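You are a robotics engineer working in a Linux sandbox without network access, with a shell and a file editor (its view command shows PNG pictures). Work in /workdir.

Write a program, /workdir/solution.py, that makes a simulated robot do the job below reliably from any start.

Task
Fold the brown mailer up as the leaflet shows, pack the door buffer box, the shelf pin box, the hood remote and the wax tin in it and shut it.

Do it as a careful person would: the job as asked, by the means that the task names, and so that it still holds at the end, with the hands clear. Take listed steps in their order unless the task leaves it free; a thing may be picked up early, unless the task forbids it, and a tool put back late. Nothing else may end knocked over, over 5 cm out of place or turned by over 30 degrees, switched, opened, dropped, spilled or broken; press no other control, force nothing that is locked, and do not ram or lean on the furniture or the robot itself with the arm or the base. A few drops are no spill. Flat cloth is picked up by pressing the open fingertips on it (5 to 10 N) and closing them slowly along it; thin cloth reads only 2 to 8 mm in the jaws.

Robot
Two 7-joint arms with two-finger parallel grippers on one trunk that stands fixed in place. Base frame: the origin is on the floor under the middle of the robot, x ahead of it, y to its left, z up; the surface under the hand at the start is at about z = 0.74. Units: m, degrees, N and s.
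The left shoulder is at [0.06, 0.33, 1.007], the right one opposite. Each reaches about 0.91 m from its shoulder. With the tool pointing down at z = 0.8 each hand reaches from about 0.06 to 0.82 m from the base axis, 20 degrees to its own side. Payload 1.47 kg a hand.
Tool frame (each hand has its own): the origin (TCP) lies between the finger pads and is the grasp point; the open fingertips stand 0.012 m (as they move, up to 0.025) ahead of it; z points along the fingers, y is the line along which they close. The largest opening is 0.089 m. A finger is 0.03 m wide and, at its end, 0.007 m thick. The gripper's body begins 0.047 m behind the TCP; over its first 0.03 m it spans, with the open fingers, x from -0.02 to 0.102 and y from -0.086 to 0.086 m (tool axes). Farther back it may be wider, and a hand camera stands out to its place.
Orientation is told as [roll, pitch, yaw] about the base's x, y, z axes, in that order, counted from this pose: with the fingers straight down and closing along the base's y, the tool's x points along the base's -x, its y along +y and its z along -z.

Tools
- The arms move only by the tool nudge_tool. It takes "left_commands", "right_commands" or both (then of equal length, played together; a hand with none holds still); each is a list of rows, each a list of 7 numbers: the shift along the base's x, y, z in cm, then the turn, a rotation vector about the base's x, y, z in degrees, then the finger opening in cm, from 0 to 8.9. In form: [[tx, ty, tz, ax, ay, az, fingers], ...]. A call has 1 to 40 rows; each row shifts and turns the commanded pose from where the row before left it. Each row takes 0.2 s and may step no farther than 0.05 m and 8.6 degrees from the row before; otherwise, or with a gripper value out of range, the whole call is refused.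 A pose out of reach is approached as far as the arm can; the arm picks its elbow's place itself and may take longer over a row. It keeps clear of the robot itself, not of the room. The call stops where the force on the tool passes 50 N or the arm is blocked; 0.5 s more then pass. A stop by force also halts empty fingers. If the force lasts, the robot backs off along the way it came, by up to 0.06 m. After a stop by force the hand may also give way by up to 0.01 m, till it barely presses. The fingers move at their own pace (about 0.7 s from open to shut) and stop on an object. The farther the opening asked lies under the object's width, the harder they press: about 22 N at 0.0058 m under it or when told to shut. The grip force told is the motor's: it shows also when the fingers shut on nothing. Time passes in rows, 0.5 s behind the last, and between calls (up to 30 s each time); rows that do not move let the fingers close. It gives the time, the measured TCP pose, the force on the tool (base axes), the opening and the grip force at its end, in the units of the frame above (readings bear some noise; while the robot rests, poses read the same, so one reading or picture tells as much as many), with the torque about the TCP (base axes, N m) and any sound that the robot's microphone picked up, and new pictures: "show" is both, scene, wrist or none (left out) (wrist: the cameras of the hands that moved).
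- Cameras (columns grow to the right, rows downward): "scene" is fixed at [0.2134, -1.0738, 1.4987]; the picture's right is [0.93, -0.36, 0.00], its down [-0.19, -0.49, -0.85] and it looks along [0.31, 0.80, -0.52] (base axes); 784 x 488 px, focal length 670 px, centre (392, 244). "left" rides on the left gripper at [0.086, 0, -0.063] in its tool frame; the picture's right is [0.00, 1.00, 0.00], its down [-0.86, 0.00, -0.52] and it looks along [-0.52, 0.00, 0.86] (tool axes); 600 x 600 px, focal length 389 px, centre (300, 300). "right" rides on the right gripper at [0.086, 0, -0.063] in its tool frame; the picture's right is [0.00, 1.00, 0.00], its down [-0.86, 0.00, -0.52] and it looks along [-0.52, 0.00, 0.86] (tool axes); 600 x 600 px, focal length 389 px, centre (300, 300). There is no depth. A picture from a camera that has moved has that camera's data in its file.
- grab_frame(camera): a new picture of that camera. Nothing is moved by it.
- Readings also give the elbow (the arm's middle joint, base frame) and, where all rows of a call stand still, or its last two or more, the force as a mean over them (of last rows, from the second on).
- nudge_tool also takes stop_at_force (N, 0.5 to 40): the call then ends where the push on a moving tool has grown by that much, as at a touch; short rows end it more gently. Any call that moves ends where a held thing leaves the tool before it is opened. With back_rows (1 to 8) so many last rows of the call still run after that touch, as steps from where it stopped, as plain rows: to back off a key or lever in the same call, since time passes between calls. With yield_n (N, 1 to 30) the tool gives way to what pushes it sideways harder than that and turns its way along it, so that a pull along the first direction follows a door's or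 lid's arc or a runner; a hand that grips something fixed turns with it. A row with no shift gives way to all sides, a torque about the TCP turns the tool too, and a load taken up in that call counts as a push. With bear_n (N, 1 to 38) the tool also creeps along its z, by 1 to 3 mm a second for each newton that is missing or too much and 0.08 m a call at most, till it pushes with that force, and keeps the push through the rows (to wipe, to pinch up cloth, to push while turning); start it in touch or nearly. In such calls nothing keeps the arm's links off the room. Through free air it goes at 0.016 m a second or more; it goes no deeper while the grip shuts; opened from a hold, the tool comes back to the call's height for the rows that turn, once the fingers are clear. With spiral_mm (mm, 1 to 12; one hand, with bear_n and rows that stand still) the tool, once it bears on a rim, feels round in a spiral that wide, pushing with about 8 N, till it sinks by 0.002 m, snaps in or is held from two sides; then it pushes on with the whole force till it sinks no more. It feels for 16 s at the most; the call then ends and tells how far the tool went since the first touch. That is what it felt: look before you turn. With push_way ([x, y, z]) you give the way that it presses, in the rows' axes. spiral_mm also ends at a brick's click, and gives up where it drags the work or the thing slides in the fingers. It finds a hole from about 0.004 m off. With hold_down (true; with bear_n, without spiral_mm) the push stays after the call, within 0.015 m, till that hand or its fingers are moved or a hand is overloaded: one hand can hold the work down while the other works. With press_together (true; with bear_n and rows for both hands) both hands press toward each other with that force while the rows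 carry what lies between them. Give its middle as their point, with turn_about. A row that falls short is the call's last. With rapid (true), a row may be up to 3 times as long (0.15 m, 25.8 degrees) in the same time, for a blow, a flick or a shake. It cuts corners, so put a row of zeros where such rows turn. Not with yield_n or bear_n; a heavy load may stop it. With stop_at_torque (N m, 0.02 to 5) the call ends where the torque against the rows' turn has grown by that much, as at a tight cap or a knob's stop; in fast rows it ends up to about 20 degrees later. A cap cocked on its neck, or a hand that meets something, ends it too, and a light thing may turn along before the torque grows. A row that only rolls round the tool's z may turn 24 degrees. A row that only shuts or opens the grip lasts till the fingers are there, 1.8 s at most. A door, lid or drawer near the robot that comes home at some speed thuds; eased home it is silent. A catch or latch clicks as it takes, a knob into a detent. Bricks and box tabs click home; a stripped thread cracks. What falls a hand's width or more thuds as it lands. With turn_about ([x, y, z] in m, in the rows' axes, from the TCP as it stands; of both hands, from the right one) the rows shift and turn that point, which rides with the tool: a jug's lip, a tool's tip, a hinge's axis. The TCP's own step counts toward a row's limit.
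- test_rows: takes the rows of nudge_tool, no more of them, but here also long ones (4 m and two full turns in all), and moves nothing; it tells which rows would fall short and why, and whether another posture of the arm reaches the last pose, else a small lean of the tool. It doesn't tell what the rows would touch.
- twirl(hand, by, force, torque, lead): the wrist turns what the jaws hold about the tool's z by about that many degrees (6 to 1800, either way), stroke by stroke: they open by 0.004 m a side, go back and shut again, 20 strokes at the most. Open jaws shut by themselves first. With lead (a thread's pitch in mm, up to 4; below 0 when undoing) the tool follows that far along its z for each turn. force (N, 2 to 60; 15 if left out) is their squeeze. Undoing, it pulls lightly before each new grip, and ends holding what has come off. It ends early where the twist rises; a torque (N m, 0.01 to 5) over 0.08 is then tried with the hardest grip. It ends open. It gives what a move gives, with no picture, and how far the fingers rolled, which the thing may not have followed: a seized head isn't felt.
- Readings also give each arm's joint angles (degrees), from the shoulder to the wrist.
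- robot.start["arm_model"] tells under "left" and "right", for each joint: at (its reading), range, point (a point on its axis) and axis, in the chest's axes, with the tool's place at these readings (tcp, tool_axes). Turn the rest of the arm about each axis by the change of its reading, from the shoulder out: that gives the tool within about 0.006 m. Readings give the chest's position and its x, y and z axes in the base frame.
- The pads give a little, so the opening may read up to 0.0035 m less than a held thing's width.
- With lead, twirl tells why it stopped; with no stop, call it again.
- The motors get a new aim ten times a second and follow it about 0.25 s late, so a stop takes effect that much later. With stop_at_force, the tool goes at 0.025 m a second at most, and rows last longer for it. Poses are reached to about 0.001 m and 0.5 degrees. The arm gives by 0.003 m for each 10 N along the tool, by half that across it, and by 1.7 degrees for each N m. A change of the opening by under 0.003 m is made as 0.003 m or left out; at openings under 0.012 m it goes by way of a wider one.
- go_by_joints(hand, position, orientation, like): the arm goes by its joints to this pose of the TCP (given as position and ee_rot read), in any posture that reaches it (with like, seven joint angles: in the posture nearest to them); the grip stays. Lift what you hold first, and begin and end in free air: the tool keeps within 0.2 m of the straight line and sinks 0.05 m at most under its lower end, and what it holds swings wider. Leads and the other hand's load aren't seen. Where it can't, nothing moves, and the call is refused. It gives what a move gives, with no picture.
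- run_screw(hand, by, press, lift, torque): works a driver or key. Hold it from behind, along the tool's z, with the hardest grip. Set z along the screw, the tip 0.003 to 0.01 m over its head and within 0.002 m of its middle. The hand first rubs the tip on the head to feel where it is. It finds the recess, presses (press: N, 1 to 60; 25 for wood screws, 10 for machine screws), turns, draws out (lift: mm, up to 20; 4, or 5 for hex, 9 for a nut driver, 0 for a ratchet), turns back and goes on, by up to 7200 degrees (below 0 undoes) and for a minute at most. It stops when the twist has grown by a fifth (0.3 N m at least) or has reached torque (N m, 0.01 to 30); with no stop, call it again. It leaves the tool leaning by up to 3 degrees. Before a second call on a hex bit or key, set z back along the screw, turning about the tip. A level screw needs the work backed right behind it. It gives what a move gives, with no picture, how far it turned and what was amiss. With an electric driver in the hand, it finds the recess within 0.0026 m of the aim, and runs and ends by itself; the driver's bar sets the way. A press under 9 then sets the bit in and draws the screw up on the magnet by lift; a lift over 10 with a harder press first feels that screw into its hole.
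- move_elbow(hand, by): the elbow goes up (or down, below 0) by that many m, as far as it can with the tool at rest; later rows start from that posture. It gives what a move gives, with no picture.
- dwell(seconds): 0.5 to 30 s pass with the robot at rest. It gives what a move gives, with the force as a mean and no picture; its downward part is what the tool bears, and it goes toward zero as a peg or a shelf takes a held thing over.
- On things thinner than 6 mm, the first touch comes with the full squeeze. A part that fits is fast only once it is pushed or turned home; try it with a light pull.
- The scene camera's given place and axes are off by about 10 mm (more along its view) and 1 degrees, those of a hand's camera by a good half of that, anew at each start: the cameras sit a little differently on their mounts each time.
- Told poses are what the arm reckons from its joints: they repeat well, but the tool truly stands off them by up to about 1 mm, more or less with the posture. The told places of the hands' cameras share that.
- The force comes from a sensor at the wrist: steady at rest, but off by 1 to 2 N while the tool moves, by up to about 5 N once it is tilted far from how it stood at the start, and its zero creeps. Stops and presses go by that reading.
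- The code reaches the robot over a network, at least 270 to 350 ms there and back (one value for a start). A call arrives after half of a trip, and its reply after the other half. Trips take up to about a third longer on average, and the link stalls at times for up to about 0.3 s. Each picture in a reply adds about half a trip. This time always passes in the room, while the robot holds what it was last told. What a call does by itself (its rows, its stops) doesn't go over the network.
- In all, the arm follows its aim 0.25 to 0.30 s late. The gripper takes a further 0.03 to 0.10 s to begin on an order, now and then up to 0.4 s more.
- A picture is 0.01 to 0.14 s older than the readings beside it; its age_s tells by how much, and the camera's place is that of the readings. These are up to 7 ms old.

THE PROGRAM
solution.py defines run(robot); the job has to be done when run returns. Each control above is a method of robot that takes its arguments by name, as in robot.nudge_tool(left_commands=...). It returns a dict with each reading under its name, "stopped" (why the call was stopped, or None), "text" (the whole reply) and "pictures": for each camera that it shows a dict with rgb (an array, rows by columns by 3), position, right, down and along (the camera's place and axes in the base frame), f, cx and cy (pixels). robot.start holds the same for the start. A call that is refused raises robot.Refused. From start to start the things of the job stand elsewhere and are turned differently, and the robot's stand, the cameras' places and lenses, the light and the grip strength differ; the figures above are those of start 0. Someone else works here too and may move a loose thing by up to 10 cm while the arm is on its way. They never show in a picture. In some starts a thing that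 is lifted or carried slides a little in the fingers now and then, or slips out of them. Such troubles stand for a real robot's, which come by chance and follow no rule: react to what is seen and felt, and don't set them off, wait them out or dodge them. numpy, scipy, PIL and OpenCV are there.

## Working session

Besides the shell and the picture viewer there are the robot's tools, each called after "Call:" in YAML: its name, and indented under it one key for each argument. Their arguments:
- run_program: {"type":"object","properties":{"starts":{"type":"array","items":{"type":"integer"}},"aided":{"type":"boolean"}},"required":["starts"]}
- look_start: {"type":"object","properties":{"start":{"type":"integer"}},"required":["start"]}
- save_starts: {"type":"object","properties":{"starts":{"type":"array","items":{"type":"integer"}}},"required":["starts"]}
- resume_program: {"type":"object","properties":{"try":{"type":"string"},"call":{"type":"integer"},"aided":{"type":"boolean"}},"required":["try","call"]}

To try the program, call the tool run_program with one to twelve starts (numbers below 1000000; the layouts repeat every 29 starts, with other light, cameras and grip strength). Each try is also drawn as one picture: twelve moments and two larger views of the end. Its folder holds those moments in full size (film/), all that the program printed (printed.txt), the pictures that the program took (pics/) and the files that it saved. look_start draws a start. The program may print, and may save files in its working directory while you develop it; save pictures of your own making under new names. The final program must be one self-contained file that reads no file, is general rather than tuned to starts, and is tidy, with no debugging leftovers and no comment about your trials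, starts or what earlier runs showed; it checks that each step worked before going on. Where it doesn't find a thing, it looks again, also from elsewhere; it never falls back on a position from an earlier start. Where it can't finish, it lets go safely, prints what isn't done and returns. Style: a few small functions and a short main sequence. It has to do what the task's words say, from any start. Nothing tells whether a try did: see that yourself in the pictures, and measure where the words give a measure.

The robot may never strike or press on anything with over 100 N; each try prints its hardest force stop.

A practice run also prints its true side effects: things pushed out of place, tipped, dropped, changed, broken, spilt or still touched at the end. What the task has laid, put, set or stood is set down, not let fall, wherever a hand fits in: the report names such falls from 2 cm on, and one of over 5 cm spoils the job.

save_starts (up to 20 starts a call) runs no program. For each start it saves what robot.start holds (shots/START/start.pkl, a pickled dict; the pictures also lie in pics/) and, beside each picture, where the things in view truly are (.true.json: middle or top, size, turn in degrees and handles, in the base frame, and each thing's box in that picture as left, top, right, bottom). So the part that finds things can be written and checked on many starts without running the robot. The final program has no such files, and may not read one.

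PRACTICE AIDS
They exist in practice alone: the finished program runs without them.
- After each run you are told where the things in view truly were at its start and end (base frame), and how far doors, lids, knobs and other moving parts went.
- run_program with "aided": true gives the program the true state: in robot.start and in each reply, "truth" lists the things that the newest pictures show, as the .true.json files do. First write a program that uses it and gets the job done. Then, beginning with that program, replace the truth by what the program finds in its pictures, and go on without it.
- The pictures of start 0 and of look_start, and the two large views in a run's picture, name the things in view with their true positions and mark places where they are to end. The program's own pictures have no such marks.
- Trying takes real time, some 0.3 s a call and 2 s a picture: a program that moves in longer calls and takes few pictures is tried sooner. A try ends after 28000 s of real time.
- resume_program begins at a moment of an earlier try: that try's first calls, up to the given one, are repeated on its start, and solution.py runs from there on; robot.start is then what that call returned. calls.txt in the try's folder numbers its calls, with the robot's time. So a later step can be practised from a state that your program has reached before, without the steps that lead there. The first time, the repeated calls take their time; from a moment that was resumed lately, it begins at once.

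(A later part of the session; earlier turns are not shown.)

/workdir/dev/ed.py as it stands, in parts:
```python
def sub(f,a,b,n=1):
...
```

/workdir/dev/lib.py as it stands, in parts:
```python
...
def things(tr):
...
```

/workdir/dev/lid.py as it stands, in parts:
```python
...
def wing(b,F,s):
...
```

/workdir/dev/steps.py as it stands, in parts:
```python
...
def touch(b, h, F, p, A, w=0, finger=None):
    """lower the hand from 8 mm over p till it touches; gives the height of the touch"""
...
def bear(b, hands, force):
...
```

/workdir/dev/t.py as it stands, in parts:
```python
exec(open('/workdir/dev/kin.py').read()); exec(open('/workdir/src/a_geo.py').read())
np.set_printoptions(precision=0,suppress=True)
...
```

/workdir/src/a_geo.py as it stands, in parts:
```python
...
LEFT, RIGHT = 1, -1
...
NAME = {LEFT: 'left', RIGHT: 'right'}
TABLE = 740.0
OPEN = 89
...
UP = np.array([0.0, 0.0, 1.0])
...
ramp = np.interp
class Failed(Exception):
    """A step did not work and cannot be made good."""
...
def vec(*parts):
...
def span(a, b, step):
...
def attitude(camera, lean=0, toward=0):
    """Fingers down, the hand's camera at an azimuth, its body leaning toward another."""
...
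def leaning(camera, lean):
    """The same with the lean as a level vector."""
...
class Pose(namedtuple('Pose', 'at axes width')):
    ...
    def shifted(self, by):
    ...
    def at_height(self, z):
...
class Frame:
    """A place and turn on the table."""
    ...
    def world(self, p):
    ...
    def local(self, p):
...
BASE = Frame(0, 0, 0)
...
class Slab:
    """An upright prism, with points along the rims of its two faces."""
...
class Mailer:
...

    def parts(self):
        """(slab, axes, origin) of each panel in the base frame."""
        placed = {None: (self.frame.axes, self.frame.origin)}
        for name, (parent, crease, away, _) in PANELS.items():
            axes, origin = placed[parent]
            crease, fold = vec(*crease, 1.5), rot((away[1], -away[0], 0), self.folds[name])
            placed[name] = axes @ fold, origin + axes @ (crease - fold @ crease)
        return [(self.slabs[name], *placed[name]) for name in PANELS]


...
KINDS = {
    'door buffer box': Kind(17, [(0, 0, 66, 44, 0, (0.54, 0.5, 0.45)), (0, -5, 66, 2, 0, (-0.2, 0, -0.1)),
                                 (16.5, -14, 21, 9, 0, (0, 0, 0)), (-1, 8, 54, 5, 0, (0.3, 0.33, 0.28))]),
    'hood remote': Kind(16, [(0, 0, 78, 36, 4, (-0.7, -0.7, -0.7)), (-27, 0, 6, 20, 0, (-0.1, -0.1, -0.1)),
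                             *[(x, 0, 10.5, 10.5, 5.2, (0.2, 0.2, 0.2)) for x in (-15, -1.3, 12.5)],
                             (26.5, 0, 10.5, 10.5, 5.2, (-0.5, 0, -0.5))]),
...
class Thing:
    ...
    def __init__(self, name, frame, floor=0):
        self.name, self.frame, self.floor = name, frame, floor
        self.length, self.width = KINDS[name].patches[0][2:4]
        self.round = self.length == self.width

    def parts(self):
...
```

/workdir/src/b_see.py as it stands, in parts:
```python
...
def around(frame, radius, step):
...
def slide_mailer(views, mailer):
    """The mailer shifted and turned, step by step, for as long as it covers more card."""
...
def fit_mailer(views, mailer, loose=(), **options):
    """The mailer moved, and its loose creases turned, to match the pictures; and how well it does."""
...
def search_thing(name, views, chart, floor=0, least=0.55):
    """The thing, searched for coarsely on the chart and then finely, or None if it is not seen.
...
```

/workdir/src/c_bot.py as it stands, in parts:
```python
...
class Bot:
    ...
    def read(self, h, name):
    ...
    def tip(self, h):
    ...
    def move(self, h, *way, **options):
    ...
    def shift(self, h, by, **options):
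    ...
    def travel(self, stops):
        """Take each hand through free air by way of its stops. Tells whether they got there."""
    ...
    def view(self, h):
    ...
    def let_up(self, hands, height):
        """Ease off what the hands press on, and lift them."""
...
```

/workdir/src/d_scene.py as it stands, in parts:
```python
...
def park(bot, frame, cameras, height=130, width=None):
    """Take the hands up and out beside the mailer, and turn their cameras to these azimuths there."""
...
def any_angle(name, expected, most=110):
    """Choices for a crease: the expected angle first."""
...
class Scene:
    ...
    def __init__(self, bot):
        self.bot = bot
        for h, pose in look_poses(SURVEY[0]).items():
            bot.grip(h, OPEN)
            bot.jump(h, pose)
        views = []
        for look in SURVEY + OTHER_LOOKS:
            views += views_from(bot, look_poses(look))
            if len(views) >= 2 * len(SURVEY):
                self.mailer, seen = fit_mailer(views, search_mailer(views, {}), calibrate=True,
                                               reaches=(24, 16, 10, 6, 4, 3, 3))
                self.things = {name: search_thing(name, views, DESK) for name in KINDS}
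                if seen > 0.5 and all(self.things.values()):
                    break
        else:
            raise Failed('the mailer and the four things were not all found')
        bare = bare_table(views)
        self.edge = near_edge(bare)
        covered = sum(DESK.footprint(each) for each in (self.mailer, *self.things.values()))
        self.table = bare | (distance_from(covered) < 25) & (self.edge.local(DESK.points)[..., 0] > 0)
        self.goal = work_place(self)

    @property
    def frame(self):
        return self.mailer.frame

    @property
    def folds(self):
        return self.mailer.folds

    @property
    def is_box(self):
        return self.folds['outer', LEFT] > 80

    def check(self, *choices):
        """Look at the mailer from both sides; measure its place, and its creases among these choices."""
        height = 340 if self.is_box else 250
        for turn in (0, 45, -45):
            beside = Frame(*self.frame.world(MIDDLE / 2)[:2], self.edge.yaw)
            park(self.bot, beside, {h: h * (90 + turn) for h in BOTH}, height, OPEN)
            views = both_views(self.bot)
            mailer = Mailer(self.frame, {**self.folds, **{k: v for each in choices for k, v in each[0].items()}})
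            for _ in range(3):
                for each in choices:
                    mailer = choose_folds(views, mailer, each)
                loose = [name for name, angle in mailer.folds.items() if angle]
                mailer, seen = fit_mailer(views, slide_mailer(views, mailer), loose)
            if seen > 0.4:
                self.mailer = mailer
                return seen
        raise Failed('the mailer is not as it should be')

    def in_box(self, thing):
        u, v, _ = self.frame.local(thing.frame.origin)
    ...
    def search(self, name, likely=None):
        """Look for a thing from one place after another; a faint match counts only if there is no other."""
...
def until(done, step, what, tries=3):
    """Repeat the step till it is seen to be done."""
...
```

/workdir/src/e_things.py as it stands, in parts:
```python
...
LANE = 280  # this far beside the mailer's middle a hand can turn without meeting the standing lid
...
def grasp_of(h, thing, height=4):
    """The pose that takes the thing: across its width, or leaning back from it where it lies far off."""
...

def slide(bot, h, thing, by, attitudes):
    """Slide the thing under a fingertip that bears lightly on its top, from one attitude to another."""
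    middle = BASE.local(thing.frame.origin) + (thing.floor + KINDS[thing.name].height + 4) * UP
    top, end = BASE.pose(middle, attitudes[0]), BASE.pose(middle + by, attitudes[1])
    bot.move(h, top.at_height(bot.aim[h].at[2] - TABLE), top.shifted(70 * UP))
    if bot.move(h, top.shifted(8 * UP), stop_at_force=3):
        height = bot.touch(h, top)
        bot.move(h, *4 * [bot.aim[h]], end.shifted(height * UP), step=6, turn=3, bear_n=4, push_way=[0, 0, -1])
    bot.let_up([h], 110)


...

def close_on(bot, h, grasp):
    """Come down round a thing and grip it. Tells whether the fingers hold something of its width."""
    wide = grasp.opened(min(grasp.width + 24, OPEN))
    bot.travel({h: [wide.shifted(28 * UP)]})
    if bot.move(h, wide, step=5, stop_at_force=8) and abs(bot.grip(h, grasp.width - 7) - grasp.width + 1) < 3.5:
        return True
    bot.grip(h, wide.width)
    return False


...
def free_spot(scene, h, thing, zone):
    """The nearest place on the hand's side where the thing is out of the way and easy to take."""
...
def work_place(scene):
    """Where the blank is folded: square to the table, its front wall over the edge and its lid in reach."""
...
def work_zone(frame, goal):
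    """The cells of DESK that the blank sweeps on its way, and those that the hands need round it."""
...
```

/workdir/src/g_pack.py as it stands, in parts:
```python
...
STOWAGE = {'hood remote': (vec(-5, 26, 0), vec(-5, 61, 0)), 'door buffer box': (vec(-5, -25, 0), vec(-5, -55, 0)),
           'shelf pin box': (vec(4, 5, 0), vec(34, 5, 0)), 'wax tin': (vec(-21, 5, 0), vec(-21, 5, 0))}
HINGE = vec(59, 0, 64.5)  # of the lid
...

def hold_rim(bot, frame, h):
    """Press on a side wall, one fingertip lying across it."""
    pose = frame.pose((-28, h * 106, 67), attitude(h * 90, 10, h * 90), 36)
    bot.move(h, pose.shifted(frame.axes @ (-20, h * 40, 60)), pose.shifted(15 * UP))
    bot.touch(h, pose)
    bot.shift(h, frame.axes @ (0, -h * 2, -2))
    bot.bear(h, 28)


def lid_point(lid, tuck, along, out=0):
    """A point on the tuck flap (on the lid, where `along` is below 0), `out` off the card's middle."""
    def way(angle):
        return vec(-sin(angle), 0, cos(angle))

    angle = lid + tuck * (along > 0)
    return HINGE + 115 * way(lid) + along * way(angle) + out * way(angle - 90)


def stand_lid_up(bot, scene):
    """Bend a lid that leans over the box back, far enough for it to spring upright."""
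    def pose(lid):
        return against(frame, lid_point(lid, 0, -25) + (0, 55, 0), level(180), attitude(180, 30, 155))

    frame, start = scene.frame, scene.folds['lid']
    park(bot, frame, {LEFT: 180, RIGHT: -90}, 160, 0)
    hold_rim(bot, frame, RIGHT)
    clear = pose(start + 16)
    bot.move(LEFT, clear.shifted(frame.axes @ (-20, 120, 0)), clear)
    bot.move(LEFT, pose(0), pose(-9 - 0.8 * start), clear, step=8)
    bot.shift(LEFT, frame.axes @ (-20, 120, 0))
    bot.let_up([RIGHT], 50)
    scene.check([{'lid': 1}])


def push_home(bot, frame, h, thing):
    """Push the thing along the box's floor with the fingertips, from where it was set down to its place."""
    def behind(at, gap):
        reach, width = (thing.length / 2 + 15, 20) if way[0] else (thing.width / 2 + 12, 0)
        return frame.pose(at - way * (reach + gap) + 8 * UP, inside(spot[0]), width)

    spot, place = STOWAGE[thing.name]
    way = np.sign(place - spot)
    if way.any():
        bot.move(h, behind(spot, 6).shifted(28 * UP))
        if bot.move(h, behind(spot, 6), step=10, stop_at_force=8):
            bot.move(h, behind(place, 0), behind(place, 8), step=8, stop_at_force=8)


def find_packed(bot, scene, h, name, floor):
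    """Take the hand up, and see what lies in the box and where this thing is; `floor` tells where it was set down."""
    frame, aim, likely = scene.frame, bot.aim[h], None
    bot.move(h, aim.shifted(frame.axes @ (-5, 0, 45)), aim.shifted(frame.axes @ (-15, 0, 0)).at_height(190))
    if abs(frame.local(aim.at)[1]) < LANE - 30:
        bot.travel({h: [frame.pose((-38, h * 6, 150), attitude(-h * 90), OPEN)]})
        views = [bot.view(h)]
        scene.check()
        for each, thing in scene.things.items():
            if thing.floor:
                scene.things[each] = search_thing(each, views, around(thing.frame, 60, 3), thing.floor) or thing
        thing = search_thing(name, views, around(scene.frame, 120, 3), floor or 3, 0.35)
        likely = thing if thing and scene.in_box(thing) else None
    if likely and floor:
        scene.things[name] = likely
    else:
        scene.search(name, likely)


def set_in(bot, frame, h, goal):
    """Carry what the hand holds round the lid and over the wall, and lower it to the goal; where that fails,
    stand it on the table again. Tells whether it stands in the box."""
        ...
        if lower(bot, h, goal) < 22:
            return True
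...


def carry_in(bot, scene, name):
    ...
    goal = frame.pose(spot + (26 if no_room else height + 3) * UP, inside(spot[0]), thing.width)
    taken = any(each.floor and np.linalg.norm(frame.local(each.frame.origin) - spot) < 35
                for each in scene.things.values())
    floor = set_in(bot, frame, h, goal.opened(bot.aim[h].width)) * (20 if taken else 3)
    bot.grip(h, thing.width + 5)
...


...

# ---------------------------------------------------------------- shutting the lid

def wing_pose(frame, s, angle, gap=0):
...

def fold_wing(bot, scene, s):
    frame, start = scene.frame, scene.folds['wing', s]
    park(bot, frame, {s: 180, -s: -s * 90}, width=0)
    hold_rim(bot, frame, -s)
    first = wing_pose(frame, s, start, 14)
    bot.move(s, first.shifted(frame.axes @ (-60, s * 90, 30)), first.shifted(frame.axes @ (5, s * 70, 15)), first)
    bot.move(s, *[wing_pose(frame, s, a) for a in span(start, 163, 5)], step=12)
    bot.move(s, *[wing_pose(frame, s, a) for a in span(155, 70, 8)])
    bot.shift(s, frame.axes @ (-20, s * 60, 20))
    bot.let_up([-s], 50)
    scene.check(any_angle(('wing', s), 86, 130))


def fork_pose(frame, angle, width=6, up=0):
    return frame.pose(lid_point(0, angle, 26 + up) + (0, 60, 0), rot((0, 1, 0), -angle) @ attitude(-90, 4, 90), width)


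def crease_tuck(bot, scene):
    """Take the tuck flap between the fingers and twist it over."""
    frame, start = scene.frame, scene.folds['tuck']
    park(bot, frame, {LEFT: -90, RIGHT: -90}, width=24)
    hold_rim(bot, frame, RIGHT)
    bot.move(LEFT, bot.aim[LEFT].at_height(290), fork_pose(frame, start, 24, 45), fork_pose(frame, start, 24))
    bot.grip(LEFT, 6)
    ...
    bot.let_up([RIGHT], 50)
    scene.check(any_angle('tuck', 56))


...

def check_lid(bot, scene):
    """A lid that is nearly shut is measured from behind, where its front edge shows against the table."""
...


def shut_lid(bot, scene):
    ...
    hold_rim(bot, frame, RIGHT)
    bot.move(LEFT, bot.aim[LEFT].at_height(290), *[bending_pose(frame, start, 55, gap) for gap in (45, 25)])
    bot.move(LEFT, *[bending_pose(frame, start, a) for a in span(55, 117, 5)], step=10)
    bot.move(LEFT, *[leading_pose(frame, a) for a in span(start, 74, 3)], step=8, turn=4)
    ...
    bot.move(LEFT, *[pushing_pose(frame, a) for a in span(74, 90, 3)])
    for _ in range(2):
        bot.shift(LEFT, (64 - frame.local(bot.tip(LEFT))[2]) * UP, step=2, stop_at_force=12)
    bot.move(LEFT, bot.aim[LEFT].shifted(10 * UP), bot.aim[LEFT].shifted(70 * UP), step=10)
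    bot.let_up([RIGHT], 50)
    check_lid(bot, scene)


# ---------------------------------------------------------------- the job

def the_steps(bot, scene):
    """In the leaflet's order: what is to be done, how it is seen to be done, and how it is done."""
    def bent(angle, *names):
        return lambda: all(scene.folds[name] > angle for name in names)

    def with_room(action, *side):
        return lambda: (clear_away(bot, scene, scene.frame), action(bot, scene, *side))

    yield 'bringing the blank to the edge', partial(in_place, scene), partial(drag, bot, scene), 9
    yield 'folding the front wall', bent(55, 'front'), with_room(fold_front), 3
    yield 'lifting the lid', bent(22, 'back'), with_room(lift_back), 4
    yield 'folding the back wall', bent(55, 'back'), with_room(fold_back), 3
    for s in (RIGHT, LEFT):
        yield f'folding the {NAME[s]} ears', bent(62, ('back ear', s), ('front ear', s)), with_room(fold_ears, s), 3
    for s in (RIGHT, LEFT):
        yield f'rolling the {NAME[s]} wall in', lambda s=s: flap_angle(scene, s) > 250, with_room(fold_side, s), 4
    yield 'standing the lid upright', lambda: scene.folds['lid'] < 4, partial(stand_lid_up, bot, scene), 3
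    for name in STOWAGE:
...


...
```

```bash
cd /workdir
cat dev/ed.py; cat > /tmp/ed1.py <<'E'
exec(open('dev/ed.py').read())
sub('src/d_scene.py','''        self.goal = work_place(self)
''','''        self.goal, self.shut = work_place(self), False
''')
sub('src/d_scene.py','''            if seen > 0.4:
                self.mailer = mailer
''','''            if seen > 0.4:
                for thing in self.packed:
                    thing.frame = Frame(*mailer.frame.world(self.frame.local(thing.frame.origin))[:2],
                                        thing.frame.yaw + mailer.frame.yaw - self.frame.yaw)
                self.mailer = mailer
''')
sub('src/d_scene.py','''    def check(self, *choices):''','''    @property
    def packed(self):
        return [thing for thing in self.things.values() if thing.floor]

    def check(self, *choices):''')
sub('src/a_geo.py','''    def parts(self):
        corners = [(1, 1), (-1, 1), (-1, -1), (1, -1)] * vec(self.length, self.width) / 2
        return [(Slab(corners, KINDS[self.name].height), self.frame.axes, self.frame.origin)]
''','''    def parts(self):
        return [(Slab(self.corners[:, :2], KINDS[self.name].height), self.frame.axes, self.frame.origin)]
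''')
sub('src/a_geo.py','''        self.round = self.length == self.width
''','''        self.corners = [(1, 1, 0), (-1, 1, 0), (-1, -1, 0), (1, -1, 0)] * vec(self.length, self.width, 0) / 2
        self.round = self.length == self.width
''')
s=open('src/e_things.py').read()
a=s.index('def slide(bot'); b=s.index('def close_on')
s=s[:a]+'''def on_top(thing, axes, shift=0):
    """The shut fingertips on the thing's top, or this far from there."""
    top = BASE.local(thing.frame.origin) + (thing.floor + KINDS[thing.name].height + 4) * UP
    return BASE.pose(top + shift, axes)


def slide(bot, h, top, *way):
    """Bear lightly on a thing's top at the first pose and slide it through the others."""
    over = top.shifted(45 * UP - 60 * top.axes[:, 2])
    bot.move(h, over.at_height(bot.aim[h].at[2] - TABLE), over)
    if bot.move(h, top.shifted(45 * UP), top.shifted(8 * UP), stop_at_force=3):
        bot.touch(h, top)
    height = bot.pose(h).at[2] - top.at[2]
    if height < 25:
        bot.move(h, *4 * [bot.aim[h]], *[pose.shifted(height * UP) for pose in way],
                 step=6, turn=3, bear_n=4, push_way=[0, 0, -1])
    bot.let_up([h], 45)
    bot.shift(h, -70 * bot.aim[h].axes[:, 2])


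def pull_out(bot, scene, h, thing):
    """Draw a thing away from the box, the hand leaning clear of the wall and the wing."""
    frame = scene.frame
    u, v, _ = frame.local(thing.frame.origin)
    top = on_top(thing, frame.axes @ attitude(h * 90, 25, h * (105 if u < 59 else 70)))
    park(bot, frame, {h: h * 90}, 190, 0)
    slide(bot, h, top, top.shifted(frame.axes @ (0, h * (LANE - 15) - v, 0)))


def draw_apart(bot, scene, h, thing):
    """Slide a thing away from a neighbour that leaves the fingers no room."""
    spot, top = free_spot(scene, h, thing, work_zone(scene.frame, scene.goal)), on_top(thing, grasp_of(h, thing).axes)
    slide(bot, h, top, top.shifted(spot - thing.frame.origin))


'''+s[b:]
open('src/e_things.py','w').write(s)

s=open('src/g_pack.py').read()
def cut(a,b,new):
    global s
    i=s.index(a); j=s.index(b,i); s=s[:i]+new+s[j:]
s=s.replace("'shelf pin box': (vec(4, 5, 0), vec(34, 5, 0)), 'wax tin': (vec(-21, 5, 0), vec(-21, 5, 0))}","'shelf pin box': (vec(4, 4, 0), vec(34, 4, 0)), 'wax tin': (vec(-21, 4, 0), vec(-21, 4, 0))}\nWALLS = vec(57.5, 90, 0)  # of the box, inside")
cut('def hold_rim','def lid_point','''def hold_box(bot, scene, h):
    """Press on a side wall, one fingertip lying across it, while the other hand sees that the box stays put."""
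    def place():
        views = [bot.view(-h)]
        return fit_mailer(views, slide_mailer(views, scene.mailer))[0].frame.world([-WALLS, WALLS])

    for _ in range(3):
        frame, before = scene.frame, place()
        pose = frame.pose((-28, h * 106, 61), attitude(h * 90, 10, h * 90), 36)
        park(bot, frame, {h: h * 90}, width=36)
        bot.move(h, pose.shifted(frame.axes @ (-20, h * 40, 66)), pose.shifted(15 * UP))
        bot.move(h, pose, step=5)
        bot.bear(h, 28)
        if abs(place() - before).max() < 4.5:
            return frame
        bot.let_up([h], 50)
        scene.check()
    raise Failed('the box does not stay put')


def check_lid(scene, expected):
    """Measure the lid, its wings and its tuck flap."""
    angles = {**scene.folds, **expected}
    scene.check(*[any_angle(name, angles[name]) for name in ('lid', ('wing', LEFT), ('wing', RIGHT), 'tuck')])


''')
cut('''    frame, start = scene.frame, scene.folds['lid']
    park(bot, frame, {LEFT: 180''','def push_home','''    frame, start = hold_box(bot, scene, RIGHT), scene.folds['lid']
    clear = pose(start + 16)
    way_in = [clear.shifted(frame.axes @ (-45, v, 0)) for v in (120, 0)]
    park(bot, frame, {LEFT: 180}, 160, 0)
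    bot.move(LEFT, *way_in, clear)
    bot.move(LEFT, pose(0), pose(-9 - 0.8 * start), clear, step=8)
    bot.move(LEFT, *way_in[::-1])
    bot.let_up([RIGHT], 50)
    check_lid(scene, {'lid': 1})


def keep_lid_up(bot, scene):
    until(lambda: scene.folds['lid'] < 8, partial(stand_lid_up, bot, scene), 'standing the lid upright')


''')
cut('def find_packed','def set_in','''def look_in(bot, scene, h):
    """See from above where the things in the box lie now. Gives the pictures."""
    over = scene.frame.pose((-5, 0, 255), attitude(180), OPEN)
    bot.travel({h: [bot.aim[h].at_height(max(bot.aim[h].at[2] - TABLE, 260)), over]})
    views = [bot.view(h)]
    scene.check()
    for thing in scene.packed:
        scene.things[thing.name] = search_thing(thing.name, views, around(thing.frame, 75, 3), thing.floor) or thing
    return views


def find_packed(bot, scene, h, name, floor):
    """See where the thing is that the hand has left; `floor` tells where it was set down."""
    likely = None
    if abs(scene.frame.local(bot.aim[h].at)[1]) < LANE - 30:
        thing = search_thing(name, look_in(bot, scene, h), around(scene.frame, 120, 3), floor or 3, 0.35)
        likely = thing if thing and scene.in_box(thing) else None
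    if likely and floor:
        scene.things[name] = likely
    else:
        scene.search(name, likely)


''')
cut('    taken = any(each.floor','    floor = set_in','''    taken = any(np.linalg.norm(frame.local(each.frame.origin) - spot) < 35 for each in scene.packed)
''')
cut('''    find_packed(bot, scene, h, name, floor)


def put_right''','# ---------------------------------------------------------------- shutting','''    bot.move(h, *[bot.aim[h].shifted(frame.axes @ by) for by in ((-5, 0, 45), (-15, 0, 130))])
    find_packed(bot, scene, h, name, floor)


def astray(scene):
    """The things in the box that lie where the lid's flaps come down, or where things that follow are to go."""
    def wrong(thing):
        corners = scene.frame.local(thing.frame.world(thing.corners))
        off = abs(corners - STOWAGE[thing.name][1]).max(0) - thing.corners[0]
        return (corners[:, 0].min() < -52 or abs(corners[:, 1]).max() > 85.5
                or len(scene.packed) < len(STOWAGE) and (off[0] > 10 or off[1] > 7))

    return [thing.name for thing in scene.packed if wrong(thing)]


def put_right(bot, scene, name):
    """Slide a thing in the box to its place by way of the wall there, which squares it. The hand on the other side
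    holds the box, so a thing that has to cross the middle only goes that far at a time."""
    def pose(at):
        axes = leaning(180, [-18, h * ramp(h * at[1], [-10, 45, 75], [20, 0, -14])])
        return on_top(thing, frame.axes @ axes, frame.axes @ (at - start + (12, -h * 6, 0)))

    keep_lid_up(bot, scene)
    (spot, place), v = STOWAGE[name], scene.frame.local(scene.things[name].frame.origin)[1]
    h = LEFT if (v if abs(v) > 10 else place[1]) > 0 else RIGHT
    frame, thing = hold_box(bot, scene, -h), scene.things[name]
    start, way = frame.local(thing.frame.origin), np.sign(place - spot)
    stops = [place + way * (WALLS - abs(place) - thing.corners[0] + 4), place + way * 4]
    park(bot, frame, {h: 180}, 160, 0)
    slide(bot, h, *map(pose, [start] + (stops if h * place[1] > -10 else [place * (1, 0, 0)])))
    bot.let_up([-h], 50)
    find_packed(bot, scene, h, name, 3)


def tidy_up(bot, scene):
    for _ in range(4):
        if astray(scene):
            put_right(bot, scene, astray(scene)[0])


def pack(bot, scene, name):
    until(lambda: scene.things[name].floor, partial(carry_in, bot, scene, name), f'packing the {name}', 6)
    tidy_up(bot, scene)


''')
cut('def fold_wing','def fork_pose','''def fold_wing(bot, scene, s):
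    frame, start = hold_box(bot, scene, -s), scene.folds['wing', s]
    first = wing_pose(frame, s, start, 14)
    park(bot, frame, {s: 180}, width=0)
    bot.move(s, first.shifted(frame.axes @ (-60, s * 90, 30)), first.shifted(frame.axes @ (5, s * 70, 15)), first)
    if bot.move(s, *[wing_pose(frame, s, a) for a in span(start, 163, 5)], step=12, stop_at_force=12):
        bot.move(s, *[wing_pose(frame, s, a) for a in span(155, 70, 8)])
    bot.shift(s, frame.axes @ (-20, s * 60, 20))
    bot.let_up([-s], 50)
    check_lid(scene, {('wing', s): 86})


''')
cut('''    frame, start = scene.frame, scene.folds['tuck']''','''    bot.move(LEFT, bot.aim[LEFT].at_height(290), fork''','''    frame, start = hold_box(bot, scene, RIGHT), scene.folds['tuck']
    park(bot, frame, {LEFT: -90}, width=24)
''')
s=s.replace('''    scene.check(any_angle('tuck', 56))
''','''    check_lid(scene, {'tuck': 52})


def fold_flaps(bot, scene):
    """Fold the wings and the tuck flap in, and again whichever of them springs back."""
    def left_to_do():
        wings = [partial(fold_wing, s=s) for s in (RIGHT, LEFT) if scene.folds['wing', s] < 66]
        return wings + [crease_tuck] * bool(scene.folds['tuck'] < 40)

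    until(lambda: not left_to_do(), lambda: (keep_lid_up(bot, scene), left_to_do()[0](bot, scene)),
          'folding the wings and the tuck flap', 7)
''')
cut('def check_lid(bot, scene)','''    bot.move(LEFT, bot.aim[LEFT].at_height(290), *[bending''','''def lead_lid_down(bot, scene):
    """Lead the lid down with its tuck flap drawn in, and let the flap go behind the front wall."""
    frame, start = hold_box(bot, scene, RIGHT), scene.folds['lid']
    park(bot, frame, {LEFT: 90}, 290)
''')
s=s.replace("bot.move(LEFT, bot.aim[LEFT].at_height(290), *[bending","bot.move(LEFT, *[bending")
cut('''    for _ in range(2):
        bot.shift(LEFT, (64''','# ---------------------------------------------------------------- the job','''    bot.move(LEFT, bot.aim[LEFT].shifted(10 * UP), bot.aim[LEFT].shifted(70 * UP), step=10)
    bot.let_up([RIGHT], 50)
    check_lid(scene, {'lid': 88, 'tuck': 90})


def shut_lid(bot, scene):
    fold_flaps(bot, scene)
    look_in(bot, scene, LEFT)
    tidy_up(bot, scene)
    lead_lid_down(bot, scene)


def press_lid(bot, scene):
    """Press on the lid's front with shut fingertips. Their height tells whether it is home, and a look that it stays."""
    pose = scene.frame.pose((-40, 0, 61), attitude(90))
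    bot.travel({LEFT: [pose.shifted(120 * UP), pose.shifted(45 * UP)]})
    bot.move(LEFT, pose, step=4, stop_at_force=20)
    height = scene.frame.local(bot.tip(LEFT))[2]
    bot.let_up([LEFT], 70)
    check_lid(scene, {'lid': 88})
    scene.shut = height < 67 and scene.folds['lid'] > 78


''')
cut('''    for s in (RIGHT, LEFT):
        yield f'folding the {NAME[s]} wing\'''','def let_go','''    yield 'shutting the lid', bent(70, 'lid'), partial(shut_lid, bot, scene), 3
    yield 'pressing the lid home', lambda: scene.shut, partial(press_lid, bot, scene), 3


''')
open('src/g_pack.py','w').write(s)
E
python3 /tmp/ed1.py && awk 'length>120{print FILENAME": "FNR}' src/*.py; sed -n 1,60p src/g_pack.py
```

```text
def sub(f,a,b,n=1):
    s=open(f).read(); assert s.count(a)>=1,(f,a); open(f,'w').write(s.replace(a,b) if n==0 else s.replace(a,b,n))
def between(f,a,b,new):
    s=open(f).read(); i=s.index(a); j=s.index(b,i) if b else len(s); open(f,'w').write(s[:i]+new+s[j:])
src/g_pack.py: 279


# ---------------------------------------------------------------- packing

# In the order of packing: where the hand has room to set a thing down, and where it is pushed to from there.
# The places leave the walls free for the lid's wings and tuck flap.
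STOWAGE = {'hood remote': (vec(-5, 26, 0), vec(-5, 61, 0)), 'door buffer box': (vec(-5, -25, 0), vec(-5, -55, 0)),
           'shelf pin box': (vec(4, 4, 0), vec(34, 4, 0)), 'wax tin': (vec(-21, 4, 0), vec(-21, 4, 0))}
WALLS = vec(57.5, 90, 0)  # of the box, inside
HINGE = vec(59, 0, 64.5)  # of the lid


def inside(u, v=0):
    """The hand's attitude with its fingertips at this place in the box: leaning clear of the lid and the walls."""
    return leaning(180, [ramp(u, [-5, 4, 35], [0, -5, -18]), ramp(v, [-70, -45, 45, 70], [14, 0, 0, -14])])


def hold_box(bot, scene, h):
    """Press on a side wall, one fingertip lying across it, while the other hand sees that the box stays put."""
    def place():
        views = [bot.view(-h)]
        return fit_mailer(views, slide_mailer(views, scene.mailer))[0].frame.world([-WALLS, WALLS])

    for _ in range(3):
        frame, before = scene.frame, place()
        pose = frame.pose((-28, h * 106, 61), attitude(h * 90, 10, h * 90), 36)
        park(bot, frame, {h: h * 90}, width=36)
        bot.move(h, pose.shifted(frame.axes @ (-20, h * 40, 66)), pose.shifted(15 * UP))
        bot.move(h, pose, step=5)
        bot.bear(h, 28)
        if abs(place() - before).max() < 4.5:
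            return frame
        bot.let_up([h], 50)
        scene.check()
    raise Failed('the box does not stay put')


def check_lid(scene, expected):
    """Measure the lid, its wings and its tuck flap."""
    angles = {**scene.folds, **expected}
    scene.check(*[any_angle(name, angles[name]) for name in ('lid', ('wing', LEFT), ('wing', RIGHT), 'tuck')])


def lid_point(lid, tuck, along, out=0):
    """A point on the tuck flap (on the lid, where `along` is below 0), `out` off the card's middle."""
    def way(angle):
        return vec(-sin(angle), 0, cos(angle))

    angle = lid + tuck * (along > 0)
    return HINGE + 115 * way(lid) + along * way(angle) + out * way(angle - 90)


def stand_lid_up(bot, scene):
    """Bend a lid that leans over the box back, far enough for it to spring upright."""
    def pose(lid):
        return against(frame, lid_point(lid, 0, -25) + (0, 55, 0), level(180), attitude(180, 30, 155))

    frame, start = hold_box(bot, scene, RIGHT), scene.folds['lid']
    clear = pose(start + 16)
    way_in = [clear.shifted(frame.axes @ (-45, v, 0)) for v in (120, 0)]
```

```bash
cd /workdir && ls && wc -l src/*.py && cat dev/mk2.sh && cat dev/log.py && cat dev/e.py
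```

```text
dev
pics
runs
shots
solution.py
src
start0
  231 src/a_geo.py
  322 src/b_see.py
  161 src/c_bot.py
  141 src/d_scene.py
  261 src/e_things.py
  343 src/f_fold.py
  334 src/g_pack.py
 1793 total
#!/bin/bash
cd /workdir; cat src/*.py "$@" > solution.py; python3 -c "import ast;ast.parse(open('solution.py').read())"


# ======== dev layer
import pickle, time, traceback
np.set_printoptions(precision=1, suppress=True, linewidth=200)
Frame.__repr__ = lambda s: f'F({s.x:.1f},{s.y:.1f},{s.yaw:.1f})'
TR = {}; TRUTHS={}
import builtins
LOG=open('log.txt','w')
def print(*a,**k): builtins.print(*a,**{**k,'file':LOG},flush=True)
def resumed(bot,run):
    d=pickle.load(open(f'/workdir/runs/{run}/scene.pkl','rb')); sc=Scene.__new__(Scene); sc.bot=bot
    for h in BOTH: bot.cameras[h].error,bot.cameras[h].gain=d['cams'][h]
    sc.edge=Frame(d['edge'][0],0,d['edge'][1]); sh=DESK.points.shape[:2]; sc.table=np.unpackbits(d['table'])[:sh[0]*sh[1]].reshape(sh)>0
    for c in ('scene','left','right'): bot.robot.grab_frame(camera=c)
    F,A=truth_mailer(); sc.mailer=Mailer(F,{k:v for k,v in A.items() if abs(v)>2}); sc.goal=work_place(sc); sc.things={}
    for n in KINDS:
        t=TR.get(n)
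        if t: c=np.array(t['centre'])*1000; sc.things[n]=Thing(n,Frame(c[0],c[1],t['yaw']+90*(n in('hood remote','shelf pin box'))),3*(abs(F.local(c))[:2]<(59,95)).all())
    SC.append(sc); report(0,sc); return sc
def guarded(f):
    try: f()
    except Exception as e: print('FAILED',repr(e),[f'{f.name}:{f.lineno}' for f in traceback.extract_tb(e.__traceback__) if f.name not in ('g','<lambda>','until')]); builtins.print('FAILED')
def short(k): return (''.join(w[0] for w in k[0].split())+k[0][1]*(k[0] in('top','wing'))+'RxL'[k[1]+1]) if isinstance(k,tuple) else k[0]
def tkey(n):
    w=n.split(); s={'left':1,'right':-1}.get(w[0])
    if s is None: return w[0]
    return ({'front':'front ear','back':'back ear','outer':'outer','inner':'inner','wall':'top','lid':'wing'}[w[1]],s)
def truth_mailer():
    T=TR
    if 'brown mailer' not in T: return None
    m=T['brown mailer']; F=Frame(m['centre'][0]*1000,m['centre'][1]*1000,wrap(m['yaw']+90))
    if 'left outer wall' in T and 'right outer wall' in T:
        d=np.array(T['left outer wall']['pivot'])-np.array(T['right outer wall']['pivot']); F=Frame(F.x,F.y,wrap(azimuth_of(d)-90))
    a={tkey(k):t['now'] for k,t in T.items() if 'now' in t}
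    for k,t in T.items():
        if k.endswith(' ear') and k.split()[1] not in a:
            ax=np.array(t['axis']); ax=ax*np.sign(ax[2]+1e-9); a[k.split()[1]]=np.degrees(np.arctan2(ax[2],(F.axes.T@ax)[0]*(1 if 'back' in k else -1))) if ax[2]>.1 else 0
    return F,a
def within(n):
    import inspect
    return any(f.function==n for f in inspect.stack(0)[:9])
class Spy:
    def __init__(s,r): s.r=r; s.start=r.start; s.Refused=r.Refused; s.n=0
    def __getattr__(s,k):
        def call(**kw):
            rep=getattr(s.r,k)(**kw); s.n+=1
            if k=='grab_frame' and rep.get('truth'):
                tr=rep['truth']; tr=tr['things'] if isinstance(tr,dict) else tr
                TR.update({t['name'].replace('brown mailer ',''):t for t in tr})
                TRUTHS[s.n]=(kw['camera'],tr,list(rep['pictures'][kw['camera']]['position'])); pickle.dump(TRUTHS,open('truths.pkl','wb'))
            for l in rep['text'].split('\n'):
                if k!='grab_frame' and not within('let_up') and l and not l.startswith(('t:','left_','right_','chest','pictures')) and 'joints allow' not in l and 'changed by as much' not in l and not ('stop_at_force' in kw and 'grown' in l) and not l.startswith(QUIET): print(f'  >{s.n}',l[:150])
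            if k!='grab_frame': trace(s.n,k,kw,rep)
            return rep
        return call
TRACE=open('trace.txt','w'); SC=[]
def trace(n,k,kw,rep):
    import inspect
    F=SC[0].frame if SC else BASE; b=Bot.__new__(Bot); b.reply=rep
    names=[f.function for f in inspect.stack(0)[2:9] if f.function not in ('move','move_both','shift','g','<lambda>','until','do_job','f','with_room','guarded','run','<module>')][:2]
    o=f'{n} t{rep["t"]:.0f} '+'<'.join(names)+' '+(rep['stopped'] or '')[:12]
    for h in BOTH:
        mv=NAME[h]+'_commands' in kw or kw.get('hand')==NAME[h]
        if mv or np.linalg.norm(b.force(h))>2: o+=f" |{NAME[h][0].upper() if mv else NAME[h][0]} {F.local(b.tip(h))} F{F.axes.T@b.force(h)} w{b.pose(h).width:.0f}"+(f" q{b.read(h,'joint angles').round().astype(int)}" if mv else '')
    tr=rep.get('truth')
    if tr:
        tr=tr['things'] if isinstance(tr,dict) else tr; keepTR=dict(TR); TR.clear(); TR.update({t['name'].replace('brown mailer ',''):t for t in tr})
        t=truth_mailer(); TR.clear(); TR.update(keepTR)
        if t: o+=f' T{F.local(t[0].origin)[:2]} {wrap(t[0].yaw-F.yaw):.1f} '+' '.join(f'{short(k)}={v:.0f}' for k,v in t[1].items() if abs(v)>2)
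    TRACE.write(' '.join(o.split()).replace('[ ','[').replace(' ]',']')+'\n'); TRACE.flush()
QUIET=('hardest press','stops so far')
NOISE='let_up'
def hook(owner,name,after=None,before=None):
    f=getattr(owner,name) if owner else globals()[name]
    def g(*a,**k):
        if before: before(*a)
        r=f(*a,**k)
        if after: after(r,*a)
        return r
    setattr(owner,name,g) if owner else globals().__setitem__(name,g)
def report(seen,sc,*a):
    t=truth_mailer(); f=sc.frame
    if t:
        F,A=t; o=f'err{vec(f.x-F.x,f.y-F.y,wrap(f.yaw-F.yaw))} '+' '.join(f"{short(k)}={v:.0f}/{A.get(k,-99):.0f}" for k,v in sc.folds.items() if abs(v)>.5 or abs(A.get(k,0))>2)
    else: o=' '.join(f"{short(k)}={v:.0f}" for k,v in sc.folds.items() if abs(v)>.5)
    print(f'#{sc.bot.robot.n} {f} {seen or 0:.2f} {o}')
def keep(sc):
    pickle.dump(dict(cams={h:(c.error,c.gain) for h,c in sc.bot.cameras.items()},edge=(sc.edge.x,sc.edge.yaw),table=np.packbits(sc.table)),open('scene.pkl','wb'))
hook(Scene,'check',report,lambda *a:[TR.pop(k) for k in list(TR) if k not in KINDS])
hook(Scene,'__init__',lambda r,sc,b:(SC.append(sc),report(0,sc),print('edge',sc.edge),keep(sc)))
def thing_seen(r,name,views,chart,*a):
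    t=TR.get(name)
    if r is None: print('  not seen',name,t and t['centre'])
    elif t:
        e=vec(r.frame.x-t['centre'][0]*1000,r.frame.y-t['centre'][1]*1000,wrap(2*(r.frame.yaw-t['yaw']-90*(name in('hood remote','shelf pin box'))))/2*(name!='wax tin'))
        if abs(e).max()>3.5: print('  thing off',name,r.frame,e,len(views))
hook(None,'search_thing',thing_seen)
def is_short(r,b,h):
    if r and not within('let_up'): print(f'  SHORT {b.robot.n}',NAME[h],b.pose(h).at-b.aim[h].at,turn_of(b.pose(h).axes@b.aim[h].axes.T),b.force(h),b.read(h,'joint angles').round())
hook(Bot,'fell_short',is_short)
hook(None,'free_spot',lambda r,sc,h,t,z:print(f'#{sc.bot.robot.n} aside',t.name,t.frame,r[:2]))
def rep(bot,F,tag='',hands=BOTH,q=False):
    print(f'  {bot.robot.n}',tag,*[f"|{NAME[h][0]} {F.local(bot.tip(h))} F{F.axes.T@bot.force(h)} w{bot.pose(h).width:.0f}"+(f" q{bot.read(h,'joint angles').round().astype(int)}" if q else '') for h in hands])
for _n in ('drag','fold_front','lift_back','fold_back','fold_ears','fold_side','stand_lid_up','carry_in','put_right','pull_out','fold_wing','crease_tuck','shut_lid'):
    hook(None,_n,None,lambda b,sc,*a,_n=_n:print(f'== {b.robot.n} {_n}',*[x for x in a if not isinstance(x,Thing)],f't={b.reply.get("t",0):.0f}'))
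hook(None,'pry',lambda r,b,*a:r or print('  pry failed',b.robot.n))
hook(None,'fit_mailer',lambda r,v,m,l=(),*a:list(l)==['front','back'] and len(v)==1 and print('  walls',*['%.0f/%.0f'%(r[0].folds[k],truth_mailer()[1].get(k,-99)) for k in l],SC[0].frame.local(r[0].frame.origin)[:2]))
hook(None,'iron_top',lambda r,b,*a:r or print('  iron failed'))
hook(None,'roll_in',lambda r,b,*a:print('  roll_in',r))
hook(None,'lower',lambda r,b,*a:abs(r)>2.5 and print('  lowered',round(r,1)))
def box_seen(r,b,sc,h,name,*a):
    r=sc.things[name]; t=TR.get(name); print('  in box',name,r.floor,sc.frame.local(r.frame.origin)[:2],t and (sc.frame.local(np.array(t['centre'])*1000),t['yaw'],t['tilt']))
hook(None,'find_packed',box_seen)
def boxed(sc):
    sc.mailer.folds.update({'front':90,'back':90,**{(n,s):89 for n in ('front ear','back ear','outer','top','inner') for s in BOTH}}); return sc
hook(None,'check_lid',lambda r,b,sc:report(0,sc))
def do_job(bot,scene):
    for what,done,action,tries in the_steps(bot,scene): until(done,action,what,tries)
hook(None,'draw_apart',None,lambda b,sc,h,t:print(f'== {b.robot.n} draw_apart',t.name,t.frame))
def run(robot):
    bot=Bot(Spy(robot))
    def f():
        do_job(bot,Scene(bot)); builtins.print('DONE')
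    guarded(f)
```

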